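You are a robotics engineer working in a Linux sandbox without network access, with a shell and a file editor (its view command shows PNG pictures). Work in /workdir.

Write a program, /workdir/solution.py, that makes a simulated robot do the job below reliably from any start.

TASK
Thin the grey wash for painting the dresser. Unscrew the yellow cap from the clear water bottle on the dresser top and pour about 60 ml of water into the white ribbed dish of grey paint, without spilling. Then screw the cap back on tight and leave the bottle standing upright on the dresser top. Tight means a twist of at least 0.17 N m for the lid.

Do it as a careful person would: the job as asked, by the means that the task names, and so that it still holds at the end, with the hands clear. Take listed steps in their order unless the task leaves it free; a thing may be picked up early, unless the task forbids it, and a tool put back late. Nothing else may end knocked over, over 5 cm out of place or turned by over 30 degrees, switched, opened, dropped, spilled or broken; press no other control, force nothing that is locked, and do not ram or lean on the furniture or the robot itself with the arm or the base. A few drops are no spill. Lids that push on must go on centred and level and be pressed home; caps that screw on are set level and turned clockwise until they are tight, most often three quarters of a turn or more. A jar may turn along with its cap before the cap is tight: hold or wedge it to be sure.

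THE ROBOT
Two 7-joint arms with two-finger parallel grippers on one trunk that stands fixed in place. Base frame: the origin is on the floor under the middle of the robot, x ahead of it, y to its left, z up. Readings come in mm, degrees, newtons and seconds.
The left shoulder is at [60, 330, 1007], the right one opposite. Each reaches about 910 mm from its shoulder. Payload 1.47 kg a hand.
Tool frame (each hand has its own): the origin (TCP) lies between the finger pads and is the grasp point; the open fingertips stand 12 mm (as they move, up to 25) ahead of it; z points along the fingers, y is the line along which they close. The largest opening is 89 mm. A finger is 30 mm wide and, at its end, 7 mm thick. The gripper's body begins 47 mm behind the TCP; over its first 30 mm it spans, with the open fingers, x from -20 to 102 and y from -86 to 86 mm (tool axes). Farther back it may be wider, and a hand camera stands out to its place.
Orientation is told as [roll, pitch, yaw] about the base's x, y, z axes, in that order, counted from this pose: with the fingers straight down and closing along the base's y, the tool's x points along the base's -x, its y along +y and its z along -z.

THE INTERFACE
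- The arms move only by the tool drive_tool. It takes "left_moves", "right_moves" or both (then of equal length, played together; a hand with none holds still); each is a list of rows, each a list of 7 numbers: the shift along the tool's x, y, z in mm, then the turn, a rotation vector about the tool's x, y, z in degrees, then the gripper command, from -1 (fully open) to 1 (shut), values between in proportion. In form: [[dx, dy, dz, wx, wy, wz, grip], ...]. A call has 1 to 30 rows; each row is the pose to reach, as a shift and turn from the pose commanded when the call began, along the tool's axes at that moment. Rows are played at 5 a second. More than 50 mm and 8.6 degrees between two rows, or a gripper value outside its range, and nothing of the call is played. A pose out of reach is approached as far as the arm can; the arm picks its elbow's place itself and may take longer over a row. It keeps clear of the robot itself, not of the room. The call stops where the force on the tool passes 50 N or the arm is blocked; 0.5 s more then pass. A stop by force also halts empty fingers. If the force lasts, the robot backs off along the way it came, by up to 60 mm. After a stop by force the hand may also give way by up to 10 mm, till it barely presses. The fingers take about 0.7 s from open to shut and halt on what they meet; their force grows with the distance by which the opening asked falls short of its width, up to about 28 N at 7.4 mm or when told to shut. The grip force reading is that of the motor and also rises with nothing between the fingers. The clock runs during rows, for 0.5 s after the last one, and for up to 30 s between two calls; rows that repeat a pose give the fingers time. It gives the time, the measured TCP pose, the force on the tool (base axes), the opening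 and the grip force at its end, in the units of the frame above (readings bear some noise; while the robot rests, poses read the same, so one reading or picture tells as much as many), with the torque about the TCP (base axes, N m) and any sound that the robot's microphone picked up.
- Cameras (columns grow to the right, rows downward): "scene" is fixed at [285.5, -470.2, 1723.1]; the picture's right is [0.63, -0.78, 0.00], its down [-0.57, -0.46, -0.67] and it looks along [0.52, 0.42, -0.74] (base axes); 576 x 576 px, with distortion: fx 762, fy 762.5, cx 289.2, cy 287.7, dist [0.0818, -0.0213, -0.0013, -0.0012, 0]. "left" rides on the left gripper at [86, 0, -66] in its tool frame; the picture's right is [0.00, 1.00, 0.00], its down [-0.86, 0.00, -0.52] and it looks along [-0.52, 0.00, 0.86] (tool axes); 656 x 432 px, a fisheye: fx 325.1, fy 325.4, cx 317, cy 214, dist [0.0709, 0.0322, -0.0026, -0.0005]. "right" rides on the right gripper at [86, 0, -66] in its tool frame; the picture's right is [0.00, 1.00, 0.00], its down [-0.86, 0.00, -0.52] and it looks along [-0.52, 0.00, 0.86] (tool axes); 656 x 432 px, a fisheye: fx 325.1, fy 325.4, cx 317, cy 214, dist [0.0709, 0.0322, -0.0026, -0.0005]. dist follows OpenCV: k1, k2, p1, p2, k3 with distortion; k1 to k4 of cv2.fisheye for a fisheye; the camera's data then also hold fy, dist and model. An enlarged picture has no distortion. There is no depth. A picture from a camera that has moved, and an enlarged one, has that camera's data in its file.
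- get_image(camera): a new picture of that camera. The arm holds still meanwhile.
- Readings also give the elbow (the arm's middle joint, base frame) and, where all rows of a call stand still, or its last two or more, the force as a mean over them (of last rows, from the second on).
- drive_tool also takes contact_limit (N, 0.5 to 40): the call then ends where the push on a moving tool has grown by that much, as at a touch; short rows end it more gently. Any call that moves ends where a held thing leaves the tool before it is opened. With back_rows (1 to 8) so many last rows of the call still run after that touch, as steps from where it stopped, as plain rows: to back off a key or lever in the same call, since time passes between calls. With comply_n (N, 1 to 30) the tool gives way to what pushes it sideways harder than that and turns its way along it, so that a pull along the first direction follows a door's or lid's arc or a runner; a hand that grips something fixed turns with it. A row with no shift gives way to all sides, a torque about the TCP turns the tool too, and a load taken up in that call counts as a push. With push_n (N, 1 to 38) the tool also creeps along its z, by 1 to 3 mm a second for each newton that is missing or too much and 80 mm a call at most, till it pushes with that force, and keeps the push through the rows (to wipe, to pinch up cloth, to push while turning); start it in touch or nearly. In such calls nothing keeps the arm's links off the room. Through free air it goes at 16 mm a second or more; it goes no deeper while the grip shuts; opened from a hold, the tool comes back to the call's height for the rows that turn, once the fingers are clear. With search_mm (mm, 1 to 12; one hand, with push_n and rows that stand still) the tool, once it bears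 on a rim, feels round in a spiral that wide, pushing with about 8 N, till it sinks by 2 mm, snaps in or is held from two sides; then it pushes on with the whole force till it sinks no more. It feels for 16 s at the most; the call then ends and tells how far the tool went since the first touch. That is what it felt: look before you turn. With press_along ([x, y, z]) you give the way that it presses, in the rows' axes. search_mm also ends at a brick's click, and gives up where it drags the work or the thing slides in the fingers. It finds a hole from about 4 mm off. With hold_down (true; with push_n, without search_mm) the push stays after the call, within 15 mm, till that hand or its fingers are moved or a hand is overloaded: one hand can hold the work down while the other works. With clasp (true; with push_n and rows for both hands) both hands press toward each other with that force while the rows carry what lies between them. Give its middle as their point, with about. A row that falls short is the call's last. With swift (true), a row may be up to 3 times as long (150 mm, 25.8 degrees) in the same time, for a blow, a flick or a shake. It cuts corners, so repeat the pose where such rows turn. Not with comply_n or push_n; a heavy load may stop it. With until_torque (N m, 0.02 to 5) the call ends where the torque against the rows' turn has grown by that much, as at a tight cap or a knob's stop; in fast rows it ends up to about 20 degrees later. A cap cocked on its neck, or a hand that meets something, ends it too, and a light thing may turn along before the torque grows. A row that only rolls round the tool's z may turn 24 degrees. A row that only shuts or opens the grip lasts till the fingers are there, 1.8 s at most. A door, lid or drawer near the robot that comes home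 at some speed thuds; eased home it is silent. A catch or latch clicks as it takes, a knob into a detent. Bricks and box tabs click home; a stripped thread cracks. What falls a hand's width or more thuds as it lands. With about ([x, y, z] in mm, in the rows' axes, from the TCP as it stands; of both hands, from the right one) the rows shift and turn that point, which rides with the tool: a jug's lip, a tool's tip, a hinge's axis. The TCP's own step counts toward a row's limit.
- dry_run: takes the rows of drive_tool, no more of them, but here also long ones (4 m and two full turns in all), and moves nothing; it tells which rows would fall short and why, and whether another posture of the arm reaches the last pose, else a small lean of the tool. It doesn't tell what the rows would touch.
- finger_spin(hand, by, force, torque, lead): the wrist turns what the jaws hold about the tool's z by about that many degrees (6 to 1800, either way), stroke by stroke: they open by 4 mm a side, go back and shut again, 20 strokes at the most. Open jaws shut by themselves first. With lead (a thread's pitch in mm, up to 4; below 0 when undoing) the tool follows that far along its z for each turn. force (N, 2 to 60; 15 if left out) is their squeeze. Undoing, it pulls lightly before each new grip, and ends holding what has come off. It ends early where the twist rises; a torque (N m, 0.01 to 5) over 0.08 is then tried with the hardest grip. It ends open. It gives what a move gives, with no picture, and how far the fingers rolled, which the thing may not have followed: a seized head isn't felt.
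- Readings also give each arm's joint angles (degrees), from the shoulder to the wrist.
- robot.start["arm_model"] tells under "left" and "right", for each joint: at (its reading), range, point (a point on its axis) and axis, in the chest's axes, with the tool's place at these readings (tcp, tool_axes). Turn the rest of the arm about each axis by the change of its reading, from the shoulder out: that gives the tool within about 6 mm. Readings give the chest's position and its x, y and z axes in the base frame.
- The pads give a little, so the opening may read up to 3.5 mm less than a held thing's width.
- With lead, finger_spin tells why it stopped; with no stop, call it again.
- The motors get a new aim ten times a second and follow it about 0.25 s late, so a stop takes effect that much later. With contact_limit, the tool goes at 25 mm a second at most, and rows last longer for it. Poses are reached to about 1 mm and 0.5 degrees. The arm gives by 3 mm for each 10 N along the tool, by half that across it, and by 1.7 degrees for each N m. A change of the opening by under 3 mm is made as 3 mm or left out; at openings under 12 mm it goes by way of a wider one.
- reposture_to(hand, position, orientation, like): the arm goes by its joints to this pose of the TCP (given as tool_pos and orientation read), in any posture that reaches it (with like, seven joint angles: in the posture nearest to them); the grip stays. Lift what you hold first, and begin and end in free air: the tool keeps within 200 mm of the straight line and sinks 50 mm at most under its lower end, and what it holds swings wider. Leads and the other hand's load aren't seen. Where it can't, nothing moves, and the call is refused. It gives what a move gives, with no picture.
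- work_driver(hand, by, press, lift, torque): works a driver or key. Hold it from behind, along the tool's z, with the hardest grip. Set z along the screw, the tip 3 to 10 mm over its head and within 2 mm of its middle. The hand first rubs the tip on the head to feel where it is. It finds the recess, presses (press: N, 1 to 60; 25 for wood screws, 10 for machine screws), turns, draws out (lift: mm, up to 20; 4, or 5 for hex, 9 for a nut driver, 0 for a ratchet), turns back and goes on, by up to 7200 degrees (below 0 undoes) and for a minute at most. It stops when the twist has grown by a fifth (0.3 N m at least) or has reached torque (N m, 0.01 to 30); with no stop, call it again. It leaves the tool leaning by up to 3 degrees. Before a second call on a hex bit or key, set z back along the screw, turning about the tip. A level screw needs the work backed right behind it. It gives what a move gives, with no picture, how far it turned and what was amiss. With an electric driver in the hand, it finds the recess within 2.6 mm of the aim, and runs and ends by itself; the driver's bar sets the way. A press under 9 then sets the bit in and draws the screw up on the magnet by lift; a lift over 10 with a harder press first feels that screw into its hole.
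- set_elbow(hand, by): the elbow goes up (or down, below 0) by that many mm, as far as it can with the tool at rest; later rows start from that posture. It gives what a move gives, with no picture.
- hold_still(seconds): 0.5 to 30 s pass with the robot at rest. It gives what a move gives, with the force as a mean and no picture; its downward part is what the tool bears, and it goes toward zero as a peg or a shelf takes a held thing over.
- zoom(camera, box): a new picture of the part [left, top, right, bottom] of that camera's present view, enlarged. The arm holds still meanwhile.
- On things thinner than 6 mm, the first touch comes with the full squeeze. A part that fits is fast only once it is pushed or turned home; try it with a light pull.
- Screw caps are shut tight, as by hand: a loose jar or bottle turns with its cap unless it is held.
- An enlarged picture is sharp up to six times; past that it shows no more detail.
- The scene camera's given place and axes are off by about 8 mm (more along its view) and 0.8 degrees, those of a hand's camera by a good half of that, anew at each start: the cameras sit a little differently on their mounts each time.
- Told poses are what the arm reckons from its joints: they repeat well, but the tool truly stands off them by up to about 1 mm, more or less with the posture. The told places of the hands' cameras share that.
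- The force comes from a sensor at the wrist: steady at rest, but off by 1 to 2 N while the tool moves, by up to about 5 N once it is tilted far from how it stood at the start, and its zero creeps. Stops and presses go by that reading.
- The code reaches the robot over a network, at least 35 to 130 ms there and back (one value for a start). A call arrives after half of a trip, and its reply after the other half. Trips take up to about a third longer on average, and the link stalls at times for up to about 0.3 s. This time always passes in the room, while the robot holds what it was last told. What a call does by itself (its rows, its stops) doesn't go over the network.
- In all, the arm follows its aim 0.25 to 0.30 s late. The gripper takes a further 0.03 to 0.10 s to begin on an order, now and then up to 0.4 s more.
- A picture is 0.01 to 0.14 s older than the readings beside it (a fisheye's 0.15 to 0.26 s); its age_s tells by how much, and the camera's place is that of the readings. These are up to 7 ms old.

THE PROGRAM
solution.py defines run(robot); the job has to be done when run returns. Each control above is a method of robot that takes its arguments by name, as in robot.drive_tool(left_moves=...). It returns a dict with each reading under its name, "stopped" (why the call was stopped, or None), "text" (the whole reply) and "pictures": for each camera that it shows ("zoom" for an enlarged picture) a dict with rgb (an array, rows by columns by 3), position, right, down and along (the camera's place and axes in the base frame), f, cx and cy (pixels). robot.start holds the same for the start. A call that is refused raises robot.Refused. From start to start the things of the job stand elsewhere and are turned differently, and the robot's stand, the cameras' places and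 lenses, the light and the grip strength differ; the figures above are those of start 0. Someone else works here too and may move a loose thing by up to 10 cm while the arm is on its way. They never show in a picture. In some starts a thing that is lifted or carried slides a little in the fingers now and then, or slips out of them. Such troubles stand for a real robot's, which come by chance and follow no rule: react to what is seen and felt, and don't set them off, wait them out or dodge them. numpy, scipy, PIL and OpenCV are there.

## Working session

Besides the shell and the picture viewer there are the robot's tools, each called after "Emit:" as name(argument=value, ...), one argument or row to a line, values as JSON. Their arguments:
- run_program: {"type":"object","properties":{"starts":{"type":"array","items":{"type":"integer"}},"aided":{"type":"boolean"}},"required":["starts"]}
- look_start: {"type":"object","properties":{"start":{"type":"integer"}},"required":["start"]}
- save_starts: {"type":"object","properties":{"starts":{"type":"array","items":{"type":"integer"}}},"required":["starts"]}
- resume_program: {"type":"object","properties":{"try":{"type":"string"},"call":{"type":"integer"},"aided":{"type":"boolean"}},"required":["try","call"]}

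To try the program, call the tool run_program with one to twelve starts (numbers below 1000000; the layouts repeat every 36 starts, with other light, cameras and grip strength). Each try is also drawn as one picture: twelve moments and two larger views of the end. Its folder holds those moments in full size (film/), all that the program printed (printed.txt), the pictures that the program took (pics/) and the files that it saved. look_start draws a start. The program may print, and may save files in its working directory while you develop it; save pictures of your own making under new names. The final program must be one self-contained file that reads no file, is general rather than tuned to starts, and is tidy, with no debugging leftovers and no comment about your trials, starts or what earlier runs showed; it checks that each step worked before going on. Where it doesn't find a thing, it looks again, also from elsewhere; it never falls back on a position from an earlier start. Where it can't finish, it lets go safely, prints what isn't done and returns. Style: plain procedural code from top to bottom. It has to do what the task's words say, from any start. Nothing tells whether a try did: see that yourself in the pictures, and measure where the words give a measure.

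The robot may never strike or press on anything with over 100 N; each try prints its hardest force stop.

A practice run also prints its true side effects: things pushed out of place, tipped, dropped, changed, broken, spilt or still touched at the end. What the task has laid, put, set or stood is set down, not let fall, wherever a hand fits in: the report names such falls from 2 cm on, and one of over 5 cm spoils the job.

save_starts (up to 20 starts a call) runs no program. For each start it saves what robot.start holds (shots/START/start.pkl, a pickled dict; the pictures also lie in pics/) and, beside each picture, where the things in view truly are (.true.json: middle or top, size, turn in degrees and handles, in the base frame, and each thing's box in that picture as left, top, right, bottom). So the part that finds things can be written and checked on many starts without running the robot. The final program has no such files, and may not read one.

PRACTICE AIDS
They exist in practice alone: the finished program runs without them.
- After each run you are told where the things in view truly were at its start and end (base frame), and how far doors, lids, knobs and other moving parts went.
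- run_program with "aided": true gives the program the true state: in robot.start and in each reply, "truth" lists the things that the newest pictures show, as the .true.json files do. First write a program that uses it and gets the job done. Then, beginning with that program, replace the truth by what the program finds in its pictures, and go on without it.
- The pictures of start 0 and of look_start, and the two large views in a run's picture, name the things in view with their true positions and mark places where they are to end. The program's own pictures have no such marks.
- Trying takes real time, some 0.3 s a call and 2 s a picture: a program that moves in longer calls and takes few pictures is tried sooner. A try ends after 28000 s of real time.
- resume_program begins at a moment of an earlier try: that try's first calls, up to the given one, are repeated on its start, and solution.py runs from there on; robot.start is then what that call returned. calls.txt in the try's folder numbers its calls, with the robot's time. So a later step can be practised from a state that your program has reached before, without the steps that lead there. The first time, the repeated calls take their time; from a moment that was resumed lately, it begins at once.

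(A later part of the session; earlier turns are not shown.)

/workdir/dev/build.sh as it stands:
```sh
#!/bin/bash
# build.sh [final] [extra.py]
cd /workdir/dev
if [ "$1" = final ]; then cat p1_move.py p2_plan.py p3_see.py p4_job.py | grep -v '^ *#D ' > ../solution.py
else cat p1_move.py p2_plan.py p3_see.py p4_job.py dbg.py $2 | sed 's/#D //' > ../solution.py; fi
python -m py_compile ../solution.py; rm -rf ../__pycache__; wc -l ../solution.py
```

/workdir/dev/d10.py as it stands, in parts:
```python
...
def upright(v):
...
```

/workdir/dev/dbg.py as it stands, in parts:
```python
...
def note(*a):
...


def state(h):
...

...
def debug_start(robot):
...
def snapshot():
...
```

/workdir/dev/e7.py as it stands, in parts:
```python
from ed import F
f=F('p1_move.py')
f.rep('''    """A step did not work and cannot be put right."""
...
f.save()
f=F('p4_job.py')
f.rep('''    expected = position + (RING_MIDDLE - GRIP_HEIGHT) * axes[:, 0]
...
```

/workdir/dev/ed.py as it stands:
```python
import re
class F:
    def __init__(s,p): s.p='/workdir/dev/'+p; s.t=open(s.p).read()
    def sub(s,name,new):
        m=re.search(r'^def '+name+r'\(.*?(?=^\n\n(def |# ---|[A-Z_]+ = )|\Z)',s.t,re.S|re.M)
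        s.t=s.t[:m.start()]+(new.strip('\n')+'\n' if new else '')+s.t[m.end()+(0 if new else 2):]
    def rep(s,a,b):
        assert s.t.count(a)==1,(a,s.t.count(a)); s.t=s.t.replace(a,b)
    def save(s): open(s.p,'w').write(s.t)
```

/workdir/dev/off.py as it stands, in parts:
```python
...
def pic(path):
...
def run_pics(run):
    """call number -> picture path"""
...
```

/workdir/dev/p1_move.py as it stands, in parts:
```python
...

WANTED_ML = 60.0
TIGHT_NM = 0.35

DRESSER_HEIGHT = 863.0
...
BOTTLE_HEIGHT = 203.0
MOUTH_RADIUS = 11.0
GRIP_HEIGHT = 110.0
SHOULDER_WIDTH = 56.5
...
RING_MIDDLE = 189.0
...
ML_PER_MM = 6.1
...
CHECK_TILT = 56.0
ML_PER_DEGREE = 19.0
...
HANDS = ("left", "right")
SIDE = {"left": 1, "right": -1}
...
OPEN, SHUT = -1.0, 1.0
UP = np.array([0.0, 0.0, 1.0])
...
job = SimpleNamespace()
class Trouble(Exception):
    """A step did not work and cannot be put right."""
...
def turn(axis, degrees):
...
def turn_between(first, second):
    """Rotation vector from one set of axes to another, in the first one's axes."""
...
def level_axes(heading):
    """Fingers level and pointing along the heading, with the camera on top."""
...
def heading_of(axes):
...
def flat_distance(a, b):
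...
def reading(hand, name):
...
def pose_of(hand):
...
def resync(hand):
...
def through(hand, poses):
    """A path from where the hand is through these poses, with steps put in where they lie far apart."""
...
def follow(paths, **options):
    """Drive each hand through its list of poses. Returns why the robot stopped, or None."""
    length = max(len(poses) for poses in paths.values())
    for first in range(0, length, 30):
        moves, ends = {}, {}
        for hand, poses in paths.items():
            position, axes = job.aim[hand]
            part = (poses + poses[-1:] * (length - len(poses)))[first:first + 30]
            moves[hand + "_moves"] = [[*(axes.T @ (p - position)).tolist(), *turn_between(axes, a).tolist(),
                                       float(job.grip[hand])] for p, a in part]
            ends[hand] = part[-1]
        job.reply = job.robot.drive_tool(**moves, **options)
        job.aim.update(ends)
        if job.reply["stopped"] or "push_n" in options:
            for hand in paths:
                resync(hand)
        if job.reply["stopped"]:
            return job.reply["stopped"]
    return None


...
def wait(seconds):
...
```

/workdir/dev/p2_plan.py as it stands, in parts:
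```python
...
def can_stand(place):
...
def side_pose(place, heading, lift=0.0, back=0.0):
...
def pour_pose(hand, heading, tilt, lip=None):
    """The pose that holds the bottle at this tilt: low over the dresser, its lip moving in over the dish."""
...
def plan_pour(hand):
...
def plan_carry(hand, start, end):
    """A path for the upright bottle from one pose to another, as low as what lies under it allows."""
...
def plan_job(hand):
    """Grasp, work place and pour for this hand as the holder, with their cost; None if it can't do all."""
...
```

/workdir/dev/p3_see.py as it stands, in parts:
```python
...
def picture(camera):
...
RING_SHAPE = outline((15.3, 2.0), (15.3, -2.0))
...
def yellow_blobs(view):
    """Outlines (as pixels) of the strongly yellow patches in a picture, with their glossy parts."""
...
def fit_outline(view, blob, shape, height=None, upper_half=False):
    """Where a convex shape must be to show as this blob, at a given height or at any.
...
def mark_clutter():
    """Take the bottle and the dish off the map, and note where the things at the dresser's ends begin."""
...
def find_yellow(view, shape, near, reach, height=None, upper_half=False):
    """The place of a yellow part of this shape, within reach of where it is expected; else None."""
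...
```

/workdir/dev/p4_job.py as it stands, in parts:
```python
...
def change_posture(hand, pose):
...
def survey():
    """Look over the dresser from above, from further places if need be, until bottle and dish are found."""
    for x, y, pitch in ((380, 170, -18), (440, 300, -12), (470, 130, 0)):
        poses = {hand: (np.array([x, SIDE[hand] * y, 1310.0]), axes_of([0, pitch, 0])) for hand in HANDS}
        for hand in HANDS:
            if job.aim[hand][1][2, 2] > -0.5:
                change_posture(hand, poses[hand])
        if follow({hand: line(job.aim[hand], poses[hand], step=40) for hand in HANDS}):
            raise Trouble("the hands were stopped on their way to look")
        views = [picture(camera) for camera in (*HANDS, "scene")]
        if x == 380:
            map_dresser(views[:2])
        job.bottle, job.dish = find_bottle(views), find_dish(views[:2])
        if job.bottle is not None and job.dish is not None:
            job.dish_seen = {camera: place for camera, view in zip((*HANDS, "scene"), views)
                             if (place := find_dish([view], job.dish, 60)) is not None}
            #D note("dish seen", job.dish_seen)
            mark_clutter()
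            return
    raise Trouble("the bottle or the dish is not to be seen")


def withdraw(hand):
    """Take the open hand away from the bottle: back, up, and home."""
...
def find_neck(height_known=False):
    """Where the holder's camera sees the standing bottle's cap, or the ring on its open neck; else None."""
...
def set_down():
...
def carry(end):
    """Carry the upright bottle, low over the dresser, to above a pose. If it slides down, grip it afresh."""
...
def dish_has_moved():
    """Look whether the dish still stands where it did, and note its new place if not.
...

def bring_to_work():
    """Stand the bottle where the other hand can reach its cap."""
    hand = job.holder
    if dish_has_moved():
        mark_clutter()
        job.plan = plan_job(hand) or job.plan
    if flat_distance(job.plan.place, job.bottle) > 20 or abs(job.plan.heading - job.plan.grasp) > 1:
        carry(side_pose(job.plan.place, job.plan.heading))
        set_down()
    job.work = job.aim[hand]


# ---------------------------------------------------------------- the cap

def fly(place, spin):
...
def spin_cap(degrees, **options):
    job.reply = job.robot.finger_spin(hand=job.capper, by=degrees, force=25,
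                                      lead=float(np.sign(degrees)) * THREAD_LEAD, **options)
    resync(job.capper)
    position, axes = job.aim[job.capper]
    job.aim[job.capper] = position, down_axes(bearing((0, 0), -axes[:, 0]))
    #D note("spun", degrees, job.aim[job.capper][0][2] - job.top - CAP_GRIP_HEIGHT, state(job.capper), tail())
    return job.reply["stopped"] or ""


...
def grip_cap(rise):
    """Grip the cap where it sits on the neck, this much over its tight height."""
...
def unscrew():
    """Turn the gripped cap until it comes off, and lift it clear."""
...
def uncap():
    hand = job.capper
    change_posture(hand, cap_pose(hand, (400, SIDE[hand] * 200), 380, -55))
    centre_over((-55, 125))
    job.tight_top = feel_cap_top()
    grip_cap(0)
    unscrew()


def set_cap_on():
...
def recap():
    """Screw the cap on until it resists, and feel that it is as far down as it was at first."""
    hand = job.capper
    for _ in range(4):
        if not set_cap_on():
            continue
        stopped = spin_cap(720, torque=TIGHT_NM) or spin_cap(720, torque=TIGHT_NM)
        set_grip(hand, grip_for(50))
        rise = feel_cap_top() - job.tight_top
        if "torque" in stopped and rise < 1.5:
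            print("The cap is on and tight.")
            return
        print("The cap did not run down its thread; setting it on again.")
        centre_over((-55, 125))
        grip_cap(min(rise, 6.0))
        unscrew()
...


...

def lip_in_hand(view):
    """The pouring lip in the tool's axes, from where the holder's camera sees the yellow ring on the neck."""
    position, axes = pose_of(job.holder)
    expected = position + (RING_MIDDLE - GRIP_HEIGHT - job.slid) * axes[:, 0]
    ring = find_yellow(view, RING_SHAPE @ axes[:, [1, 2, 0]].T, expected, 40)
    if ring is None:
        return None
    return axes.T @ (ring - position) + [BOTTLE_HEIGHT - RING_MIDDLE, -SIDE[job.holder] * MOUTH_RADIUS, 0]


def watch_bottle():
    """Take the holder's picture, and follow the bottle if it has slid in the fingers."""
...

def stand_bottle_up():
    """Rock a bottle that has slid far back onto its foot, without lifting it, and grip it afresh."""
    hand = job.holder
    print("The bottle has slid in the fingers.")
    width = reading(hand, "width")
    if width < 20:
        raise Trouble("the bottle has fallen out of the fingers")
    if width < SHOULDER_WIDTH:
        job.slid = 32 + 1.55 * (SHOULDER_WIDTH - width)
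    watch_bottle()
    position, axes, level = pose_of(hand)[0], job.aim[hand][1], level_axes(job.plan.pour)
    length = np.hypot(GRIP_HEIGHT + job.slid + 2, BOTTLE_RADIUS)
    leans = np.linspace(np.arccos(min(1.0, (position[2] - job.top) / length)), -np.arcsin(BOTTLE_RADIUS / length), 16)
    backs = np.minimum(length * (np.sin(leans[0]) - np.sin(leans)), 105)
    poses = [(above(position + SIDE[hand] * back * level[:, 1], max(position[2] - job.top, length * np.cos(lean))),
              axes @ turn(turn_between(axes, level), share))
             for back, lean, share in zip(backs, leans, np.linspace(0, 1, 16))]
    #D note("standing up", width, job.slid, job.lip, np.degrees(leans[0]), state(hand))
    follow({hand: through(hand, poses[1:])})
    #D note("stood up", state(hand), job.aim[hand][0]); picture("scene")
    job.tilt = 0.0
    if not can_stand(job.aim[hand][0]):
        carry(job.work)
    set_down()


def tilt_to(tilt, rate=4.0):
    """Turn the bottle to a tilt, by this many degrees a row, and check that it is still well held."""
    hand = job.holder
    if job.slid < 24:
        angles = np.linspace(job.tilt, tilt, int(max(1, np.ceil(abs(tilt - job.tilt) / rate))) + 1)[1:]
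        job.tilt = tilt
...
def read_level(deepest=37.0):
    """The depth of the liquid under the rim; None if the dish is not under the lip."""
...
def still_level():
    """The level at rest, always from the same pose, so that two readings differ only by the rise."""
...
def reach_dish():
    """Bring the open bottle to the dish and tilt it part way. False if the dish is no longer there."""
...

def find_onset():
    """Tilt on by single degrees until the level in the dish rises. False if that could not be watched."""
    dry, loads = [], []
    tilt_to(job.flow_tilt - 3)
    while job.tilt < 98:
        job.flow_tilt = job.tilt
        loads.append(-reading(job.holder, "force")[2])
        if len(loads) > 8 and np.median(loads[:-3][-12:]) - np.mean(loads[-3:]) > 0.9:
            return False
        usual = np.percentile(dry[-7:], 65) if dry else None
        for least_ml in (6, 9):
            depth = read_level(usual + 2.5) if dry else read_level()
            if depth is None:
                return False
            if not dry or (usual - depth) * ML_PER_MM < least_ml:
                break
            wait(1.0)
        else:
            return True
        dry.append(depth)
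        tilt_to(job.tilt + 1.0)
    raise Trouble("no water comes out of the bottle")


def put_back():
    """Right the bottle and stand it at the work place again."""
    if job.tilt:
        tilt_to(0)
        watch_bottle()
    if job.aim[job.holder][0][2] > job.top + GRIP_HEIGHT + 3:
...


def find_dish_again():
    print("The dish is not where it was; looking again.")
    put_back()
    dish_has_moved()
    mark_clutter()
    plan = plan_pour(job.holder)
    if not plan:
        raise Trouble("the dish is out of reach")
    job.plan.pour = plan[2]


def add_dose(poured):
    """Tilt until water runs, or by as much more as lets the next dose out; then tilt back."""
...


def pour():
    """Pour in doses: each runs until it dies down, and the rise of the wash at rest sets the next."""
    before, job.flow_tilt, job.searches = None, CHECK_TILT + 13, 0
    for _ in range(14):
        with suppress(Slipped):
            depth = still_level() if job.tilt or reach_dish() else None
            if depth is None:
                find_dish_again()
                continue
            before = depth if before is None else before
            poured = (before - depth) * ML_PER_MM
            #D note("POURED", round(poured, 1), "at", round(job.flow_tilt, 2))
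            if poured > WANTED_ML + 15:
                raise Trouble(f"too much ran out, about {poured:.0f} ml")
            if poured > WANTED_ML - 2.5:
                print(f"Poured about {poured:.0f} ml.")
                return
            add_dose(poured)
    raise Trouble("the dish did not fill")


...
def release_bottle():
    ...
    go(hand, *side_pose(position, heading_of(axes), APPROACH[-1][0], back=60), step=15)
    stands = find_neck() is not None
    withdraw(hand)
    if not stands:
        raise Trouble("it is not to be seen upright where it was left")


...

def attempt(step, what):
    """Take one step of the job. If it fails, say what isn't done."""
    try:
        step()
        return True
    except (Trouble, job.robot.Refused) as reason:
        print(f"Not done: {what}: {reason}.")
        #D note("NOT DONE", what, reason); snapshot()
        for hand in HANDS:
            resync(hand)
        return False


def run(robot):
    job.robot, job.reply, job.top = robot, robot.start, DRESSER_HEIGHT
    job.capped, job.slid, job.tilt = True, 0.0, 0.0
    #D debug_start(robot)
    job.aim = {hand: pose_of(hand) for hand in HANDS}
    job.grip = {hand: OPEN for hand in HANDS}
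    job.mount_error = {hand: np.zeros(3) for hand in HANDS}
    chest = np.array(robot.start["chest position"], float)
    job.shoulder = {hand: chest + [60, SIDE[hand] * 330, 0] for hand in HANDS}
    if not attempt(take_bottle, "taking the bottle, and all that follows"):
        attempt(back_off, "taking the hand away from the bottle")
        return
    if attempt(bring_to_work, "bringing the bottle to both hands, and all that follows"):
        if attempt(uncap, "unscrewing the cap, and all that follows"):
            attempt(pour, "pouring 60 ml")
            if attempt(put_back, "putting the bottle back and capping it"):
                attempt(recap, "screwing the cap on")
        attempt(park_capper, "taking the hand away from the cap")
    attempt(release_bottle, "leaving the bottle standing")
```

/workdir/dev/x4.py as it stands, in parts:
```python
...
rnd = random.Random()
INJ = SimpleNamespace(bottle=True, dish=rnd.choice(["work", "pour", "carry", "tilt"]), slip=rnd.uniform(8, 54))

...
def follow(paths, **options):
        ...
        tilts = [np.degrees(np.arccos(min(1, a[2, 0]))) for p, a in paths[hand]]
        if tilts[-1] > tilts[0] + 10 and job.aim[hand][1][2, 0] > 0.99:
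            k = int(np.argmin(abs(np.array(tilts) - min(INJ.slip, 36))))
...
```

```bash
cd /workdir/dev; cat > e8.py <<'EOF'
from ed import F
f=F('p4_job.py')
f.rep('''            if job.aim[hand][1][2, 2] > -0.5:
                change_posture(hand, poses[hand])
''','''            if np.linalg.norm(turn_between(job.aim[hand][1], poses[hand][1])) > 45:
                change_posture(hand, poses[hand])
''')
f.sub('bring_to_work','''
def bring_to_work():
    """Stand the bottle where the other hand can reach its cap."""
    hand = job.holder
    if dish_has_moved():
        mark_clutter()
        job.plan = plan_job(hand)
        if not job.plan:
            raise Trouble("the dish has been moved out of this hand's reach")
    if flat_distance(job.plan.place, job.bottle) > 20 or abs(job.plan.heading - heading_of(job.aim[hand][1])) > 1:
        carry(side_pose(job.plan.place, job.plan.heading))
        set_down()
    job.work = job.aim[hand]
''')
f.sub('lip_in_hand','''
def lip_in_hand(view):
    """The pouring lip in the tool's axes, from where the holder's camera sees the yellow ring on the neck."""
    position, axes = pose_of(job.holder)
    expected = position + (RING_MIDDLE - GRIP_HEIGHT - job.slid) * axes[:, 0]
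    for askew in (0, 14, -14):
        ring = find_yellow(view, RING_SHAPE @ (axes @ turn(UP, askew))[:, [1, 2, 0]].T, expected, 50)
        if ring is not None:
            return axes.T @ (ring - position) + [BOTTLE_HEIGHT - RING_MIDDLE, -SIDE[job.holder] * MOUTH_RADIUS, 0]
    return None
''')
f.sub('stand_bottle_up','''
def stand_bottle_up():
    """Rock a bottle that has slid far back onto its foot, without lifting it, and grip it afresh."""
    hand = job.holder
    print("The bottle has slid in the fingers.")
    way = -SIDE[hand] * level_axes(job.plan.pour)[:, 1]
    for _ in range(3):
        width = reading(hand, "width")
        if width < 20:
            raise Trouble("the bottle has fallen out of the fingers")
        if width < SHOULDER_WIDTH:
            job.slid = 32 + 1.55 * (SHOULDER_WIDTH - width)
        watch_bottle()
        position, axes = pose_of(hand)
        askew = np.arctan2(SIDE[hand] * (job.seated_lip[1] - job.lip[1]), job.lip[0] + 10)
        lean = np.arctan2(axes[:, 0] @ way, axes[2, 0]) + askew
        #D note("standing up", width, job.slid, job.lip, np.degrees([askew, lean]), state(hand)); picture("scene")
        if abs(lean) < 0.05:
            break
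        length, height = GRIP_HEIGHT + job.slid, position[2] - job.top
        poses = []
        for angle in np.linspace(lean, 0, 2 + int(abs(lean) / 0.05))[1:]:
            back = min(length * (np.sin(lean) - np.sin(angle)), 100)
            rise = max(0.0, length + 2 - height) * (1 - (angle / lean) ** 2)
            poses.append((position - back * way + rise * UP, axes @ turn(UP, SIDE[hand] * np.degrees(lean - angle))))
        follow({hand: through(hand, poses)})
    job.tilt = 0.0
    if not can_stand(job.aim[hand][0]) and reading(hand, "width") > 50:
        carry(job.work)
    set_down()
''')
f.sub('find_onset','''
def find_onset():
    """Tilt on by half degrees until the level in the dish rises. False if that could not be watched."""
    dry, loads = [], []
    tilt_to(job.flow_tilt - 3)
    while job.tilt < 98:
        job.flow_tilt = job.tilt
        loads.append(-reading(job.holder, "force")[2])
        if len(loads) > 12 and np.median(loads[:-4][-20:]) - np.mean(loads[-4:]) > 0.8:
            return False
        usual = np.percentile(dry[-14:], 65) if dry else None
        for least_ml in (6, 8):
            depth = read_level(usual + 2.5) if dry else read_level()
            if depth is None:
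                return False
            if not dry or (usual - depth) * ML_PER_MM < least_ml:
                break
            wait(1.0)
        else:
            return True
        dry.append(depth)
        tilt_to(job.tilt + 0.5)
    raise Trouble("no water comes out of the bottle")
''')
f.sub('find_dish_again','''
def find_dish_again():
    print("The dish is not where it was; looking again.")
    put_back()
    dish_has_moved()
    mark_clutter()
    plan = plan_pour(job.holder)
    if not plan or plan_carry(job.holder, job.work, pour_pose(job.holder, plan[2], 0))[0] < 0:
        raise Trouble("the dish has been moved out of this hand's reach")
    job.plan.pour = plan[2]
''')
f.sub('add_dose','''
def add_dose():
    """Tilt until water runs, or by as much more as lets the next dose out; then tilt back."""
    if job.poured > 6 and job.searches:
        tilt_to(job.flow_tilt - 4)
        job.flow_tilt += min(0.9 * (WANTED_ML - job.poured), 22) / ML_PER_DEGREE
        tilt_to(job.flow_tilt, rate=1.0)
        wait(5.0)
    elif job.searches == 4:
        raise Trouble("the level in the dish does not show any water")
    else:
        job.searches += 1
        if find_onset():
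            wait(2.5)
    #D note("DOSE", round(job.tilt, 2), round(np.degrees(np.arccos(pose_of(job.holder)[1][2, 0])), 2))
    tilt_to(max(CHECK_TILT, job.tilt - 14), rate=7.0)
''')
f.sub('pour','''
def pour():
    """Pour in doses: each runs until it dies down, and the rise of the wash at rest sets the next."""
    job.flow_tilt, job.searches = CHECK_TILT + 13, 0
    for _ in range(14):
        with suppress(Slipped):
            depth = still_level() if job.tilt or reach_dish() else None
            if depth is None:
                find_dish_again()
                continue
            job.first_depth = job.first_depth or depth
            job.poured = (job.first_depth - depth) * ML_PER_MM
            #D note("POURED", round(job.poured, 1), "at", round(job.flow_tilt, 2))
            if job.poured > ENOUGH_ML:
                print(f"Poured about {job.poured:.0f} ml.")
                return
            add_dose()
    raise Trouble("the dish did not fill")
''')
f.rep('''    grip_cap(0)
    unscrew()
''','''    grip_cap(0)
    job.tight = False
    unscrew()
''')
f.rep('''            print("The cap is on and tight.")
''','''            print("The cap is on and tight.")
            job.tight = True
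''')
f.rep('''    """Right the bottle and stand it at the work place again."""
''','''    """Right the bottle and stand it at the work place again."""
    if job.grip[job.holder] == OPEN:
        raise Trouble("the bottle is no longer held")
''')
f.rep('''    stands = find_neck() is not None
    withdraw(hand)
    if not stands:
        raise Trouble("it is not to be seen upright where it was left")
''','''    job.stands = find_neck() is not None
    withdraw(hand)
''')
f.sub('attempt','''
def attempt(step, what):
    """Take one step of the job, and tell whether it worked."""
    try:
        step()
        return True
    except (Trouble, job.robot.Refused) as reason:
        print(f"Trouble with {what}: {reason}.")
        #D note("NOT DONE", what, reason); snapshot()
        return False


def work_through():
    """The steps in their order. After one that fails, only those that leave things safe are taken."""
    job.grip = {hand: OPEN for hand in HANDS}
    if not attempt(take_bottle, "taking the bottle"):
        attempt(back_off, "taking the hand away")
        return
    job.stands = False
    if attempt(bring_to_work, "bringing the bottle to both hands"):
        if attempt(uncap, "unscrewing the cap"):
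            attempt(pour, "pouring")
            if attempt(put_back, "putting the bottle back"):
                attempt(recap, "screwing the cap on")
        attempt(park_capper, "taking the hand away from the cap")
    attempt(release_bottle, "letting go of the bottle")
''')
f.sub('run','''
def run(robot):
    job.robot, job.reply, job.top = robot, robot.start, DRESSER_HEIGHT
    job.capped, job.tight, job.stands = True, True, True
    job.slid, job.tilt, job.poured, job.first_depth = 0.0, 0.0, 0.0, None
    #D debug_start(robot)
    job.aim = {hand: pose_of(hand) for hand in HANDS}
    job.mount_error = {hand: np.zeros(3) for hand in HANDS}
    chest = np.array(robot.start["chest position"], float)
    job.shoulder = {hand: chest + [60, SIDE[hand] * 330, 0] for hand in HANDS}
    for _ in range(3):
        work_through()
        if job.poured > ENOUGH_ML or not (job.tight and job.stands):
            break
    if not ENOUGH_ML < job.poured < WANTED_ML + 12:
        print(f"Not done: about {job.poured:.0f} ml went into the dish, not {WANTED_ML:.0f} ml.")
    if not job.tight:
        print("Not done: the cap is not screwed on tight.")
    if not job.stands:
        print("Not done: the bottle was not seen to stand upright.")
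''')
f.save()
f=F('p1_move.py')
f.rep('WANTED_ML = 60.0\n','WANTED_ML = 60.0\nENOUGH_ML = 57.5\n')
f.save()
EOF
python e8.py; sed -i 's/^            return job.reply\["stopped"\]$/&/' p1_move.py
cat > o4.py <<'EOF'
exec(open('off.py').read())
for run,k,h in (('023_start75',102,'left'),('023_start72',102,'left'),('023_start72',101,'left'),('023_start79',123,'right'),('023_start79',122,'right')):
    P=run_pics(run)
    if k not in P or h not in P[k]: continue
    v=pic(P[k]);A=np.array([v['right'],v['down'],v['along']]).T@np.array([[0,1,0],[-.8575,0,-.5145],[-.5145,0,.8575]])
    pos=np.array(v['position'])-A@[86,0,-66]
    for a in (0,14,-14):
        fits=[fit_outline(v,b,RING_SHAPE@(A@turn(UP,a))[:,[1,2,0]].T) for b in yellow_blobs(v) if not b.cut and b.area>300]
        print(run,k,a,[(A.T@(p-pos),round(m,2)) for p,m in fits if np.linalg.norm(p-pos)<100])
EOF
python o4.py
```

```text
023_start75 102 0 [(array([41.6, 15. ,  9.7]), 2.11)]
023_start75 102 14 [(array([43.2, 15.4,  9.7]), 1.02)]
023_start75 102 -14 [(array([34.4, 17.1, 15.2]), 3.58)]
023_start72 102 0 [(array([47.7, 12.9,  0.9]), 1.49)]
023_start72 102 14 [(array([47.8, 12.8,  0.3]), 0.43)]
023_start72 102 -14 [(array([46.9, 12.9,  1.2]), 2.54)]
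023_start72 101 0 [(array([47.7, 12.9,  1. ]), 1.49)]
023_start72 101 14 [(array([47.8, 12.8,  0.3]), 0.42)]
023_start72 101 -14 [(array([46.9, 13. ,  1.3]), 2.53)]
023_start79 123 0 [(array([ 45. , -20.3,  12.3]), 1.52)]
023_start79 123 14 [(array([ 41.4, -20.9,  13.8]), 2.98)]
023_start79 123 -14 [(array([ 45.4, -20.5,  12.9]), 0.46)]
023_start79 122 0 [(array([ 45. , -20.5,  12.8]), 1.49)]
023_start79 122 14 [(array([ 41.2, -20.9,  13.8]), 3.0)]
023_start79 122 -14 [(array([ 45.4, -20.5,  12.9]), 0.44)]
```

```bash
cd /workdir; cat > solution.py <<'EOF'
def run(robot):
    r = robot.drive_tool(left_moves=[[-15 * k, 0, -5 * k, 0, 0, 0, -1] for k in range(1, 31)])
    print(r["left_tool_pos"], r["left_orientation"], r["stopped"], [l[:400] for l in r["text"].split("\n") if not l.startswith(("left_", "right_", "chest", "clock"))])
    r = robot.drive_tool(left_moves=[[15 * k, 0, 5 * k, 0, 0, 0, -1] for k in range(1, 31)])
    print(r["left_tool_pos"], r["left_orientation"], robot.start["left_tool_pos"])
EOF
```

```text
(no output)
```

Emit:
run_program(
  starts=[0],
  aided=true,
)

```text
start 0: the program ran to its end; ended at 10 s after 2 calls; force stops 0; side effects: none; picture: runs/024_start0/film.png
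truly, at the start (base frame, mm): water bottle middle [652.0, -143.0, 964.0], turned -75.0 degrees; paint dish middle [829.0, -141.0, 888.0], turned -178.0 degrees; lid middle [652.0, -143.0, 1063.0], turned -75.0 degrees
truly, at the end (base frame, mm): water bottle middle [652.0, -143.0, 964.0], turned -75.0 degrees; paint dish middle [829.0, -141.0, 888.0], turned -178.0 degrees; lid middle [652.0, -143.0, 1063.0], turned -75.0 degrees
[487.9, 32.1, 1232.2] [-0.1, 0.0, 0.0] None ['left hand out of reach, approached as far as the arm can: row 12 (row 12: the arm is stretched; short by 12.0 mm and 0.0 degrees)', "left joints allow a turn about the tool's z of: [30.0, -330.0]"]
[37.0, 32.1, 1082.1] [0.1, -0.1, 0.0] [318.6, 31.7, 1176.4]
```

```bash
cd /workdir; grep -l "out of reach" runs/0*/log.txt; grep -h "out of reach" runs/01*/log.txt runs/02[0-2]*/log.txt | cut -c1-200
```

```text
runs/012_start23/log.txt
runs/012_start28/log.txt
runs/023_start74/log.txt
runs/023_start78/log.txt
[36.0]   TEXT 28 left hand out of reach, approached as far as the arm can: row 6 (row 6: the arm is stretched; short by 18.0 mm and 0.0 degrees)
[25.8]   TEXT 23 left hand out of reach, approached as far as the arm can: row 6 (row 6: the arm is stretched; short by 8.0 mm and 0.0 degrees)
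```

```bash
cd /workdir/dev; cat > e9.py <<'EOF'
from ed import F
f=F('p1_move.py')
f.rep('''        if job.reply["stopped"] or "push_n" in options:
            for hand in paths:
                resync(hand)
        if job.reply["stopped"]:
            return job.reply["stopped"]
''','''        stopped = "out of reach" if "out of reach" in job.reply["text"] else job.reply["stopped"]
        if stopped or "push_n" in options:
            for hand in paths:
                resync(hand)
        if stopped:
            return stopped
''')
f.save()
f=F('p4_job.py')
f.rep('if job.poured > 6 and job.searches:','if job.poured > 6:')
f.rep('''    job.flow_tilt, job.searches = CHECK_TILT + 13, 0
    for _ in range(14):''','''    for _ in range(14):''')
f.rep('''    job.slid, job.tilt, job.poured, job.first_depth = 0.0, 0.0, 0.0, None
''','''    job.slid, job.tilt, job.flow_tilt = 0.0, 0.0, CHECK_TILT + 13
    job.poured, job.first_depth, job.searches = 0.0, None, 0
''')
f.rep('''    print("The bottle has slid in the fingers.")
    way =''','''    print("The tilted bottle is not as it should be in the fingers; standing it up.")
    way =''')
f.save()
f=F('x4.py')
f.rep('''if tilts[-1] > tilts[0] + 10 and''','''if tilts[-1] > tilts[0] + 10 and job.dish[0] > job.front + 170 and''')
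f.rep('INJ = SimpleNamespace(bottle=True, dish=rnd.choice(["work", "pour", "carry", "tilt"]),','INJ = SimpleNamespace(bottle=True, dish=rnd.choice(["work", "pour", "carry", "carry", "tilt", "tilt"]),')
f.save()
EOF
python e9.py; ./build.sh dbg x4.py
```

```text
1656 ../solution.py
```

Emit:
run_program(
  starts=[72,74,75,79,80,81,94,96],
  aided=true,
)

```text
start 72: the program ran to its end; ended at 374 s after 290 calls; force stops 0; side effects: none; picture: runs/025_start72/film.png
truly, at the start (base frame, mm): water bottle middle [652.0, -143.0, 964.0], turned -75.0 degrees; paint dish middle [829.0, -141.0, 888.0], turned -178.0 degrees; lid middle [652.0, -143.0, 1063.0], turned -75.0 degrees
truly, at the end (base frame, mm): water bottle middle [640.0, -205.0, 964.0], turned -86.0 degrees; paint dish middle [829.0, -141.0, 888.0], turned -178.0 degrees; lid middle [640.0, -205.0, 1063.0], turned -80.0 degrees
truly, parts that move: long drawer slides from 0 (shut) to 300 (open) mm: 0 at the start, 0 to 0 on the way, 0 at the end; keepsake box lid turns from 0 (shut) to 100 (open) degrees: -0 at the start, -0 to -0 on the way, -0 at the end
The bottle is not where it was; looking again.
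The dish is not where it was; looking again.
The tilted bottle is not as it should be in the fingers; standing it up.
Poured about 60 ml.
The cap is on and tight.

start 74: the program ran to its end; ended at 173 s after 126 calls; force stops 0; side effects: none; picture: runs/025_start74/film.png
truly, at the start (base frame, mm): water bottle middle [593.0, 273.0, 964.0], turned 79.0 degrees; paint dish middle [883.0, 175.0, 888.0], turned 154.0 degrees; lid middle [593.0, 273.0, 1063.0], turned 79.0 degrees
truly, at the end (base frame, mm): water bottle middle [743.0, 182.0, 964.0], turned 65.0 degrees; paint dish middle [883.0, 175.0, 888.0], turned 154.0 degrees; paint brush middle [660.0, -63.0, 871.0], turned -90.0 degrees; lid middle [609.0, 360.0, 869.0], turned -148.0 degrees
truly, parts that move: long drawer slides from 0 (shut) to 300 (open) mm: 0 at the start, 0 to 0 on the way, 0 at the end; left small drawer slides from 0 (shut) to 300 (open) mm: 0 at the start, 0 to 0 on the way, 0 at the end
The bottle is not where it was; looking again.
The tilted bottle is not as it should be in the fingers; standing it up.
The dish is not where it was; looking again.
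Trouble with pouring: the dish has been moved out of this hand's reach.
Trouble with screwing the cap on: the left hand was stopped on its way (out of reach).
Not done: about 0 ml went into the dish, not 60 ml.
Not done: the cap is not screwed on tight.

start 75: the program ran to its end; ended at 431 s after 288 calls; force stops 0; side effects: none; picture: runs/025_start75/film.png
truly, at the start (base frame, mm): water bottle middle [713.0, -70.0, 964.0], turned 89.0 degrees; paint dish middle [703.0, -217.0, 888.0], turned -6.0 degrees; lid middle [713.0, -70.0, 1063.0], turned 89.0 degrees
truly, at the end (base frame, mm): water bottle middle [556.0, -183.0, 964.0], turned 94.0 degrees; paint dish middle [703.0, -217.0, 888.0], turned -6.0 degrees; lid middle [556.0, -183.0, 1063.0], turned 77.0 degrees; paint brush middle [494.0, -353.0, 871.0], turned -75.0 degrees
truly, parts that move: long drawer slides from 0 (shut) to 300 (open) mm: 0 at the start, 0 to 0 on the way, 0 at the end; keepsake box lid turns from 0 (shut) to 100 (open) degrees: -0 at the start, -0 to -0 on the way, -0 at the end; kettle switch turns from 0 (shut) to 14 (open) degrees: 0 at the start, 0 to 0 on the way, 0 at the end; kettle lid turns from 0 (shut) to 82 (open) degrees: -0 at the start, -0 to -0 on the way, -0 at the end
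The bottle is not where it was; looking again.
The dish is not where it was; looking again.
The tilted bottle is not as it should be in the fingers; standing it up.
The bottle has slid in the fingers.
Poured about 60 ml.
The cap is on and tight.

start 79: the program ran to its end; ended at 427 s after 344 calls; force stops 0; side effects: none; picture: runs/025_start79/film.png
truly, at the start (base frame, mm): water bottle middle [504.0, 386.0, 964.0], turned 177.0 degrees; paint dish middle [722.0, 16.0, 888.0], turned 69.0 degrees; lid middle [504.0, 386.0, 1063.0], turned 177.0 degrees; dinner candle middle [740.0, 534.0, 1089.0], turned -90.0 degrees; paint brush middle [560.0, -125.0, 871.0], turned -90.0 degrees; dinner candle middle [693.0, 666.0, 1089.0], turned -90.0 degrees
truly, at the end (base frame, mm): water bottle middle [558.0, 47.0, 964.0], turned 145.0 degrees; paint dish middle [722.0, 16.0, 888.0], turned 69.0 degrees; lid middle [558.0, 47.0, 1063.0], turned 180.0 degrees; paint brush middle [559.0, -147.0, 871.0], turned -70.0 degrees
truly, parts that move: long drawer slides from 0 (shut) to 300 (open) mm: 0 at the start, 0 to 0 on the way, 0 at the end; left small drawer slides from 0 (shut) to 300 (open) mm: 0 at the start, 0 to 0 on the way, 0 at the end; keepsake box lid turns from 0 (shut) to 100 (open) degrees: -0 at the start, -0 to -0 on the way, -0 at the end
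The bottle is not where it was; looking again.
The dish is not where it was; looking again.
The tilted bottle is not as it should be in the fingers; standing it up.
The bottle has slid in the fingers.
Poured about 60 ml.
The cap is on and tight.

start 80: the program ran to its end; ended at 333 s after 267 calls; force stops 0; side effects: none; picture: runs/025_start80/film.png
truly, at the start (base frame, mm): water bottle middle [583.0, 192.0, 964.0], turned 21.0 degrees; paint dish middle [772.0, -43.0, 888.0], turned -132.0 degrees; lid middle [583.0, 192.0, 1063.0], turned 21.0 degrees
truly, at the end (base frame, mm): water bottle middle [583.0, 197.0, 964.0], turned 25.0 degrees; paint dish middle [772.0, -43.0, 888.0], turned -132.0 degrees; lid middle [583.0, 197.0, 1063.0], turned 24.0 degrees; paint brush middle [606.0, -170.0, 871.0], turned -79.0 degrees
truly, parts that move: long drawer slides from 0 (shut) to 300 (open) mm: 0 at the start, 0 to 0 on the way, 0 at the end
The bottle is not where it was; looking again.
The tilted bottle is not as it should be in the fingers; standing it up.
Poured about 60 ml.
The cap is on and tight.

start 81: the program ran to its end; ended at 459 s after 357 calls; force stops 0; side effects: brush was pushed out of place; picture: runs/025_start81/film.png
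truly, at the start (base frame, mm): water bottle middle [704.0, 145.0, 964.0], turned 136.0 degrees; paint dish middle [741.0, -228.0, 888.0], turned 40.0 degrees; lid middle [704.0, 145.0, 1063.0], turned 136.0 degrees
truly, at the end (base frame, mm): water bottle middle [634.0, -225.0, 964.0], turned 125.0 degrees; paint dish middle [772.0, -226.0, 888.0], turned 52.0 degrees; lid middle [634.0, -225.0, 1063.0], turned 121.0 degrees; paint brush middle [564.0, -375.0, 871.0], turned -34.0 degrees
truly, parts that move: long drawer slides from 0 (shut) to 300 (open) mm: 0 at the start, 0 to 0 on the way, 0 at the end; keepsake box lid turns from 0 (shut) to 100 (open) degrees: -0 at the start, -0 to -0 on the way, -0 at the end; kettle switch turns from 0 (shut) to 14 (open) degrees: 0 at the start, 0 to 0 on the way, 0 at the end; kettle lid turns from 0 (shut) to 82 (open) degrees: -0 at the start, -0 to -0 on the way, -0 at the end; right small drawer slides from 0 (shut) to 300 (open) mm: 0 at the start, 0 to 0 on the way, 0 at the end
The bottle is not where it was; looking again.
The dish is not where it was; looking again.
The tilted bottle is not as it should be in the fingers; standing it up.
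The bottle has slid in the fingers.
Poured about 62 ml.
The cap is on and tight.

start 94: the program ran to its end; ended at 410 s after 293 calls; force stops 0; side effects: none; picture: runs/025_start94/film.png
truly, at the start (base frame, mm): water bottle middle [842.0, 47.0, 964.0], turned 94.0 degrees; paint dish middle [809.0, -186.0, 888.0], turned -133.0 degrees
truly, at the end (base frame, mm): water bottle middle [589.0, -140.0, 964.0], turned 65.0 degrees; paint dish middle [809.0, -186.0, 888.0], turned -133.0 degrees; lid middle [589.0, -140.0, 1063.0], turned 75.0 degrees; paint brush middle [610.0, -310.0, 871.0], turned -90.0 degrees
truly, parts that move: long drawer slides from 0 (shut) to 300 (open) mm: 0 at the start, 0 to 0 on the way, 0 at the end; keepsake box lid turns from 0 (shut) to 100 (open) degrees: -0 at the start, -0 to -0 on the way, -0 at the end; kettle switch turns from 0 (shut) to 14 (open) degrees: 0 at the start, 0 to 0 on the way, 0 at the end; kettle lid turns from 0 (shut) to 82 (open) degrees: -0 at the start, -0 to -0 on the way, -0 at the end; right small drawer slides from 0 (shut) to 300 (open) mm: 0 at the start, 0 to 0 on the way, 0 at the end
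The bottle is not where it was; looking again.
The dish is not where it was; looking again.
The tilted bottle is not as it should be in the fingers; standing it up.
Poured about 65 ml.
The cap is on and tight.

start 96: the program ran to its end; ended at 388 s after 288 calls; force stops 0; side effects: none; picture: runs/025_start96/film.png
truly, at the start (base frame, mm): water bottle middle [505.0, 359.0, 964.0], turned -46.0 degrees; paint dish middle [747.0, -33.0, 888.0], turned -4.0 degrees; lid middle [505.0, 359.0, 1063.0], turned -46.0 degrees; paint brush middle [610.0, -130.0, 871.0], turned -90.0 degrees
truly, at the end (base frame, mm): water bottle middle [571.0, 43.0, 964.0], turned -52.0 degrees; paint dish middle [747.0, -33.0, 888.0], turned -4.0 degrees; lid middle [571.0, 43.0, 1063.0], turned -47.0 degrees; paint brush middle [610.0, -130.0, 871.0], turned -90.0 degrees
truly, parts that move: long drawer slides from 0 (shut) to 300 (open) mm: 0 at the start, 0 to 0 on the way, 0 at the end; left small drawer slides from 0 (shut) to 300 (open) mm: 0 at the start, 0 to 0 on the way, 0 at the end; keepsake box lid turns from 0 (shut) to 100 (open) degrees: -0 at the start, -0 to -0 on the way, -0 at the end
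The bottle is not where it was; looking again.
The tilted bottle is not as it should be in the fingers; standing it up.
Poured about 68 ml.
The cap is on and tight.
```

```bash
cd /workdir/dev; python lg.py 025_start74 | cut -c1-170 | grep -v "cap top\|mount\|first grip"; python lg.py 025_start81 | cut -c1-170| grep -v "cap top\|mount\|first grip"; for r in 72 75 79 80 94 96; do echo == $r; grep -h "standing up\|INJECT slip\|TRUE MOVED\|DOSE\|POURED [1-9]" ../runs/025_start$r/log.txt | sed 's/ p\[.*//; s/\(\.[0-9][0-9]\)[0-9]*/\1/g' | cut -c1-120 | tr '\n' ';'; echo; done
```

```text
== 025_start74
[1.8] INJECT bottle [ 79.6 -25.8]
[1.8] plan left 508.0 [675.6 243.8] [886.9 169. ] (cost=291.97, grasp=-50, pour=-50, place=([583., -60.]), heading=-70)
[16.9] INJECT dish tilt [-22.  -90.7]
[16.9] plan right 508.0 [595.8 269.8] [864.7  79.8] (cost=189.15, grasp=70, pour=50, place=([595.8, 269.8]), heading=70)
[118.6] INJECT slip at 37.5
[118.6]   TRUE SLIDE 78 drive_tool water bottle [-9.5 -0.9  2.5  0. ] -> [-25.5   3.6  -4.2 -16. ] w 61.6 z 120
[122.2] SLID [-23.3 -20.  -13.5]
[122.2] standing up 61.6 23.29 [ 69.3 -10.3 -10. ] [-14.1  30.5] w61.6
[122.2]   TRUE SLIDE 81 drive_tool water bottle [-25.5   3.6  -4.2 -16. ] -> [-25.7   3.4  -4.4 -40. ] w 61.6 z 135
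[125.2] standing up 61.6 23.29 [ 69.3 -10.3 -10. ] [-14.1   0.2] w61.6
[125.2]   TRUE SLIDE 84 drive_tool water bottle [-25.7   3.4  -4.4 -40. ] -> [-25.4   3.4  -4.4   5. ] w 61.6 z 128
[126.9] down at 18.5 61.6
[128.0] down at 18.39 61.6
[142.8] dish now left [880.9 164.9] was [869.5  77.6]
[142.8] NOT DONE pouring the dish has been moved out of this hand's reach
[142.8] left p[ 618.1  350.  1116.1] o[  -0.2   -0.1 -107.3] F[-0.5, -0.1, 0.0] T[0.01, -0.08, 0.0] w31.2 q[ 3 19 -7 68  2 94 69]
[142.8] right p[741.7 180.  973.3] o[-153.4   90.    76. ] F[0.6, -1.6, 1.3] T[-0.15, 0.18, 0.31] w58.8 q[  28   54   10   64  149   30 -161]
[142.8]   TEXT 106 left hand out of reach, approached as far as the arm can: row 8 (row 8: the arm is stretched; short by 15.0 mm and 8.0 degrees)
[145.6] NOT DONE screwing the cap on the left hand was stopped on its way (out of reach)
[145.6] left p[ 674.9  270.7 1115.1] o[  -0.1   -0.1 -161.8] F[-0.2, 0.0, 0.3] T[-0.01, -0.04, 0.0] w30.8 q[  5  49   2  18  -2 113  24]
[145.6] right p[741.6 180.  973.3] o[-162.2   90.    67.3] F[0.9, -1.4, 1.0] T[-0.13, 0.17, 0.29] w58.8 q[  28   54   10   64  149   30 -161]
[153.8] down at 10.29 30.8
[154.8] down at 10.29 30.8
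== 025_start81
[1.9] INJECT bottle [-15.6 -52. ]
[1.9] plan left 456.0 [684.   90.8] [ 735.5 -228.4] (cost=221.71, grasp=-50, pour=-55, place=([ 611., -200.]), heading=-70)
[15.8] INJECT dish carry [76.8 42.2]
[15.8] plan left 456.0 [700.3 142.5] [ 811.9 -186.3] (cost=212.13, grasp=-50, pour=-55, place=([ 631., -220.]), heading=-70)
[143.7]   TRUE SLIDE 92 drive_tool water bottle [-9.8  0.4  1.1  0. ] -> [-32.5   0.6   1.6   0. ] w 59.3 z 142
[146.7]   TRUE MOVED 94 paint dish [741.0, -228.0, 888.0] [772.0, -226.0, 888.0] tcp [698.1, -261.2, 1005.7]
[152.0]   carried True 3.25 True 59.3
[155.8] SLID [-24.2  -0.    0.7]
[155.8] dish now scene [ 764.7 -227.5] was [ 808.9 -186.8]
[170.8] down at 25.5 58.9
[171.9] down at 25.39 58.9
[194.8] INJECT slip at 29.99
[194.8]   TRUE SLIDE 132 drive_tool water bottle [-8.5  1.   2.2  0. ] -> [-38.7  -4.3  12.8 -15. ] w 57.7 z 130
[194.8]   TRUE MOVED 132 paint brush [610.0, -365.0, 871.0] [566.0, -373.0, 871.0] tcp [686.4, -278.6, 992.5]
[198.4] SLID [-33.8  18.5  16.2]
[198.4] standing up 57.7 33.81 [58.5  6.8 20.2] [-15.1  29.6] w57.7
[198.4]   TRUE SLIDE 136 drive_tool water bottle [-38.7  -4.3  12.8 -15. ] -> [-43.6  -4.3  13.  -42. ] w 56.6 z 145
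[201.8] SLID [-38.3  16.2  13.6]
[201.8] standing up 56.6 38.34 [54.   4.5 17.6] [-14.2   1.3] w56.6
[201.8]   TRUE SLIDE 139 drive_tool water bottle [-43.6  -4.3  13.  -42. ] -> [-46.6  -2.4  13.7   8. ] w 53.0 z 180
[204.7]   TRUE SLIDE 141 drive_tool water bottle [-46.6  -2.4  13.7   8. ] -> [-47.8  -1.5  13.7   5. ] w 52.3 z 181
[210.4]   TRUE SLIDE 143 drive_tool water bottle [-47.8  -1.5  13.7   5. ] -> [-50.   -0.3  14.2   2. ] w 50.3 z 176
[211.6] down at 66.0 50.3
[214.2] down at 42.79 50.3
[215.3] down at 42.70 50.3
[233.2]   TRUE SLIDE 163 drive_tool water bottle [-8.5  1.2  1.3  0. ] -> [-11.    0.2   0.7   1. ] w 58.9 z 113
[235.1] down at 3.0 58.9
[252.4]   TRUE SLIDE 182 drive_tool water bottle [-9.9  0.3  1.7  0. ] -> [-14.1   0.3   1.    2. ] w 58.9 z 142
[257.7] SLID [-4.3 -0.1 -3.8]
    56.0:29.8s
[265.6]   TRUE SLIDE 191 drive_tool water bottle [-14.1   0.3   1.    2. ] -> [-17.7  -0.1  -1.    0. ] w 58.9 z 103
[267.0] SLID [-8.3  0.3 -6.5]
    66.0:29.7s 66.5:29.3s 67.0:29.2s 67.5:29.2s 68.0:29.6s 68.5:29.3s 69.0:29.4s
[273.6] SLID [-11.4   0.4  -7.8]
    69.5:29.4s 70.0:29.6s .. 84.0:27.8s 84.0:28.6 84.5:28.3 84.5:26.9
[308.9] DOSE 84.5 84.4
    56.0:26.5s
[314.7] POURED 20.1 at 84.5
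[324.1] DOSE 85.66 85.4
    56.0:23.8s
[330.0] POURED 36.4 at 85.66
[339.5] DOSE 86.78 86.6
    56.0:19.6s
[345.6] POURED 62.4 at 86.78
[345.6]   TRUE SLIDE 291 drive_tool water bottle [-17.7  -0.1  -1.    0. ] -> [-24.7   1.3  -2.6   5. ] w 58.9 z 150
[349.3] SLID [-16.2   0.4 -12.9]
[360.0] down at 17.39 58.9
[361.2] down at 17.39 58.9
[378.4]   TRUE SLIDE 315 drive_tool lid [-1.   0.3  3.8  0. ] -> [ 0.7 -0.1  1.6  0. ] w 30.8 z 254
[389.8]   TRUE SLIDE 323 drive_tool lid [ 0.7 -0.1  1.6  0. ] -> [ 0.3  1.1 -1.7  0. ] w 30.8 z 227
[394.3] cap slide -1.38 touch [ 0.3  0.2 -5.3] [ 0.6 -0.4  0.9]
[434.6] spun 720 0.70 w46.0 262.0 | strokes: 3 | tight
== 72
[143.9] INJECT slip at 26.24;[147.1] standing up 57.7 33.64 [58.4  7.3  6.8] [-14.6  30. ];[150.4] standing up 57.7 33.64 [58.4  7.3  6.8] [-14.6   0.1];[226.4] DOSE 83.5 83.2;[232.4] POURED 27.9 at 83.5;[241.8] DOSE 84.66 84.6;[247.9] POURED 56.0 at 84.66;[258.1] DOSE 84.85 84.5;[264.1] POURED 56.4 at 84.85;[273.5] DOSE 85.02 84.7;[279.6] POURED 59.6 at 85.02;
== 75
[155.1] INJECT slip at 37.49;[155.1]   TRUE MOVED 97 paint brush [509.0, -350.0, 871.0] [494.0, -353.0, 871.0] tcp [562.9, -282.3, 989.8];[162.8] standing up 56.0 39.73 [ 53.1 -10.8  48.4] [-0.1  0.5];[274.1] DOSE 78.5 78.3;[280.2] POURED 16.7 at 78.5;[289.9] DOSE 79.66 79.7;[296.1] POURED 20.6 at 79.66;[306.2] DOSE 80.82 81.0;[312.3] POURED 47.1 at 80.82;[321.7] DOSE 81.43 81.5;[327.8] POURED 60.5 at 81.43;
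== 79
[154.0] INJECT slip at 18.75;[154.0]   TRUE MOVED 101 paint brush [560.0, -125.0, 871.0] [559.0, -147.0, 871.0] tcp [620.3, 4.2, 990.9];[157.3] standing up 60.5 30.70 [63.2 -9.1 13.4] [-14.5  29.6];[160.4] standing up 60.5 30.70 [63.2 -9.1 13.4] [-14.5   0. ];[176.9]   TRUE MOVED 121 water bottle [571.0, 37.0, 967.0] [566.0, 37.0, 967.0] tcp [555.4, 40.3, 972.9];[186.5]   TRUE MOVED 128 water bottle [567.0, 40.0, 967.0] [585.0, 34.0, 964.0] tcp [531.3, -24.9, 1002.7];[278.1] DOSE 84.0 83.7;[298.9] DOSE 84.5 84.6;[304.9] POURED 17.0 at 84.5;[314.4] DOSE 85.66 85.6;[320.4] POURED 39.6 at 85.66;[329.7] DOSE 86.62 86.7;[336.0] POURED 60.2 at 86.62;
== 80
[117.8] INJECT slip at 29.99;[117.8]   TRUE MOVED 80 paint brush [610.0, -160.0, 871.0] [606.0, -170.0, 871.0] tcp [674.1, -32.6, 992.1];[121.5] standing up 58.8 32.86 [ 58.9 -11.7   4.7] [-16.8  27.6];[124.5] standing up 58.5 32.86 [ 58.9 -11.7   4.7] [-16.8   0.4];[201.6] DOSE 85.0 84.7;[207.6] POURED 26.1 at 85.0;[217.1] DOSE 86.16 85.9;[223.3] POURED 54.1 at 86.16;[232.6] DOSE 86.44 86.3;[238.8] POURED 59.7 at 86.44;
== 94
[194.1] INJECT slip at 26.24;[197.7] standing up 58.5 35.67 [56.2 11.7  7. ] [-18.8  25.3];[200.6] standing up 58.5 35.67 [56.2 11.7  7. ] [-18.8   0.1];[273.6] DOSE 80.0 79.6;[279.9] POURED 20.6 at 80.0;[289.3] DOSE 81.16 81.0;[295.4] POURED 42.6 at 81.16;[304.8] DOSE 81.98 81.6;[310.8] POURED 64.7 at 81.98;
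== 96
[148.3] INJECT slip at 37.5;[152.1] standing up 61.2 30.96 [ 62.  -12.4   6.7] [-17.5  26.9];[155.1] standing up 61.2 30.96 [ 62.  -12.4   6.7] [-17.5   0. ];[230.0] DOSE 83.0 82.7;[236.3] POURED 14.9 at 83.0;[245.8] DOSE 84.16 84.3;[251.9] POURED 39.1 at 84.16;[261.3] DOSE 85.15 84.9;[267.5] POURED 53.6 at 85.15;[276.9] DOSE 85.45 85.1;[283.1] POURED 55.1 at 85.45;[292.5] DOSE 85.68 85.7;[298.8] POURED 67.7 at 85.68;
```

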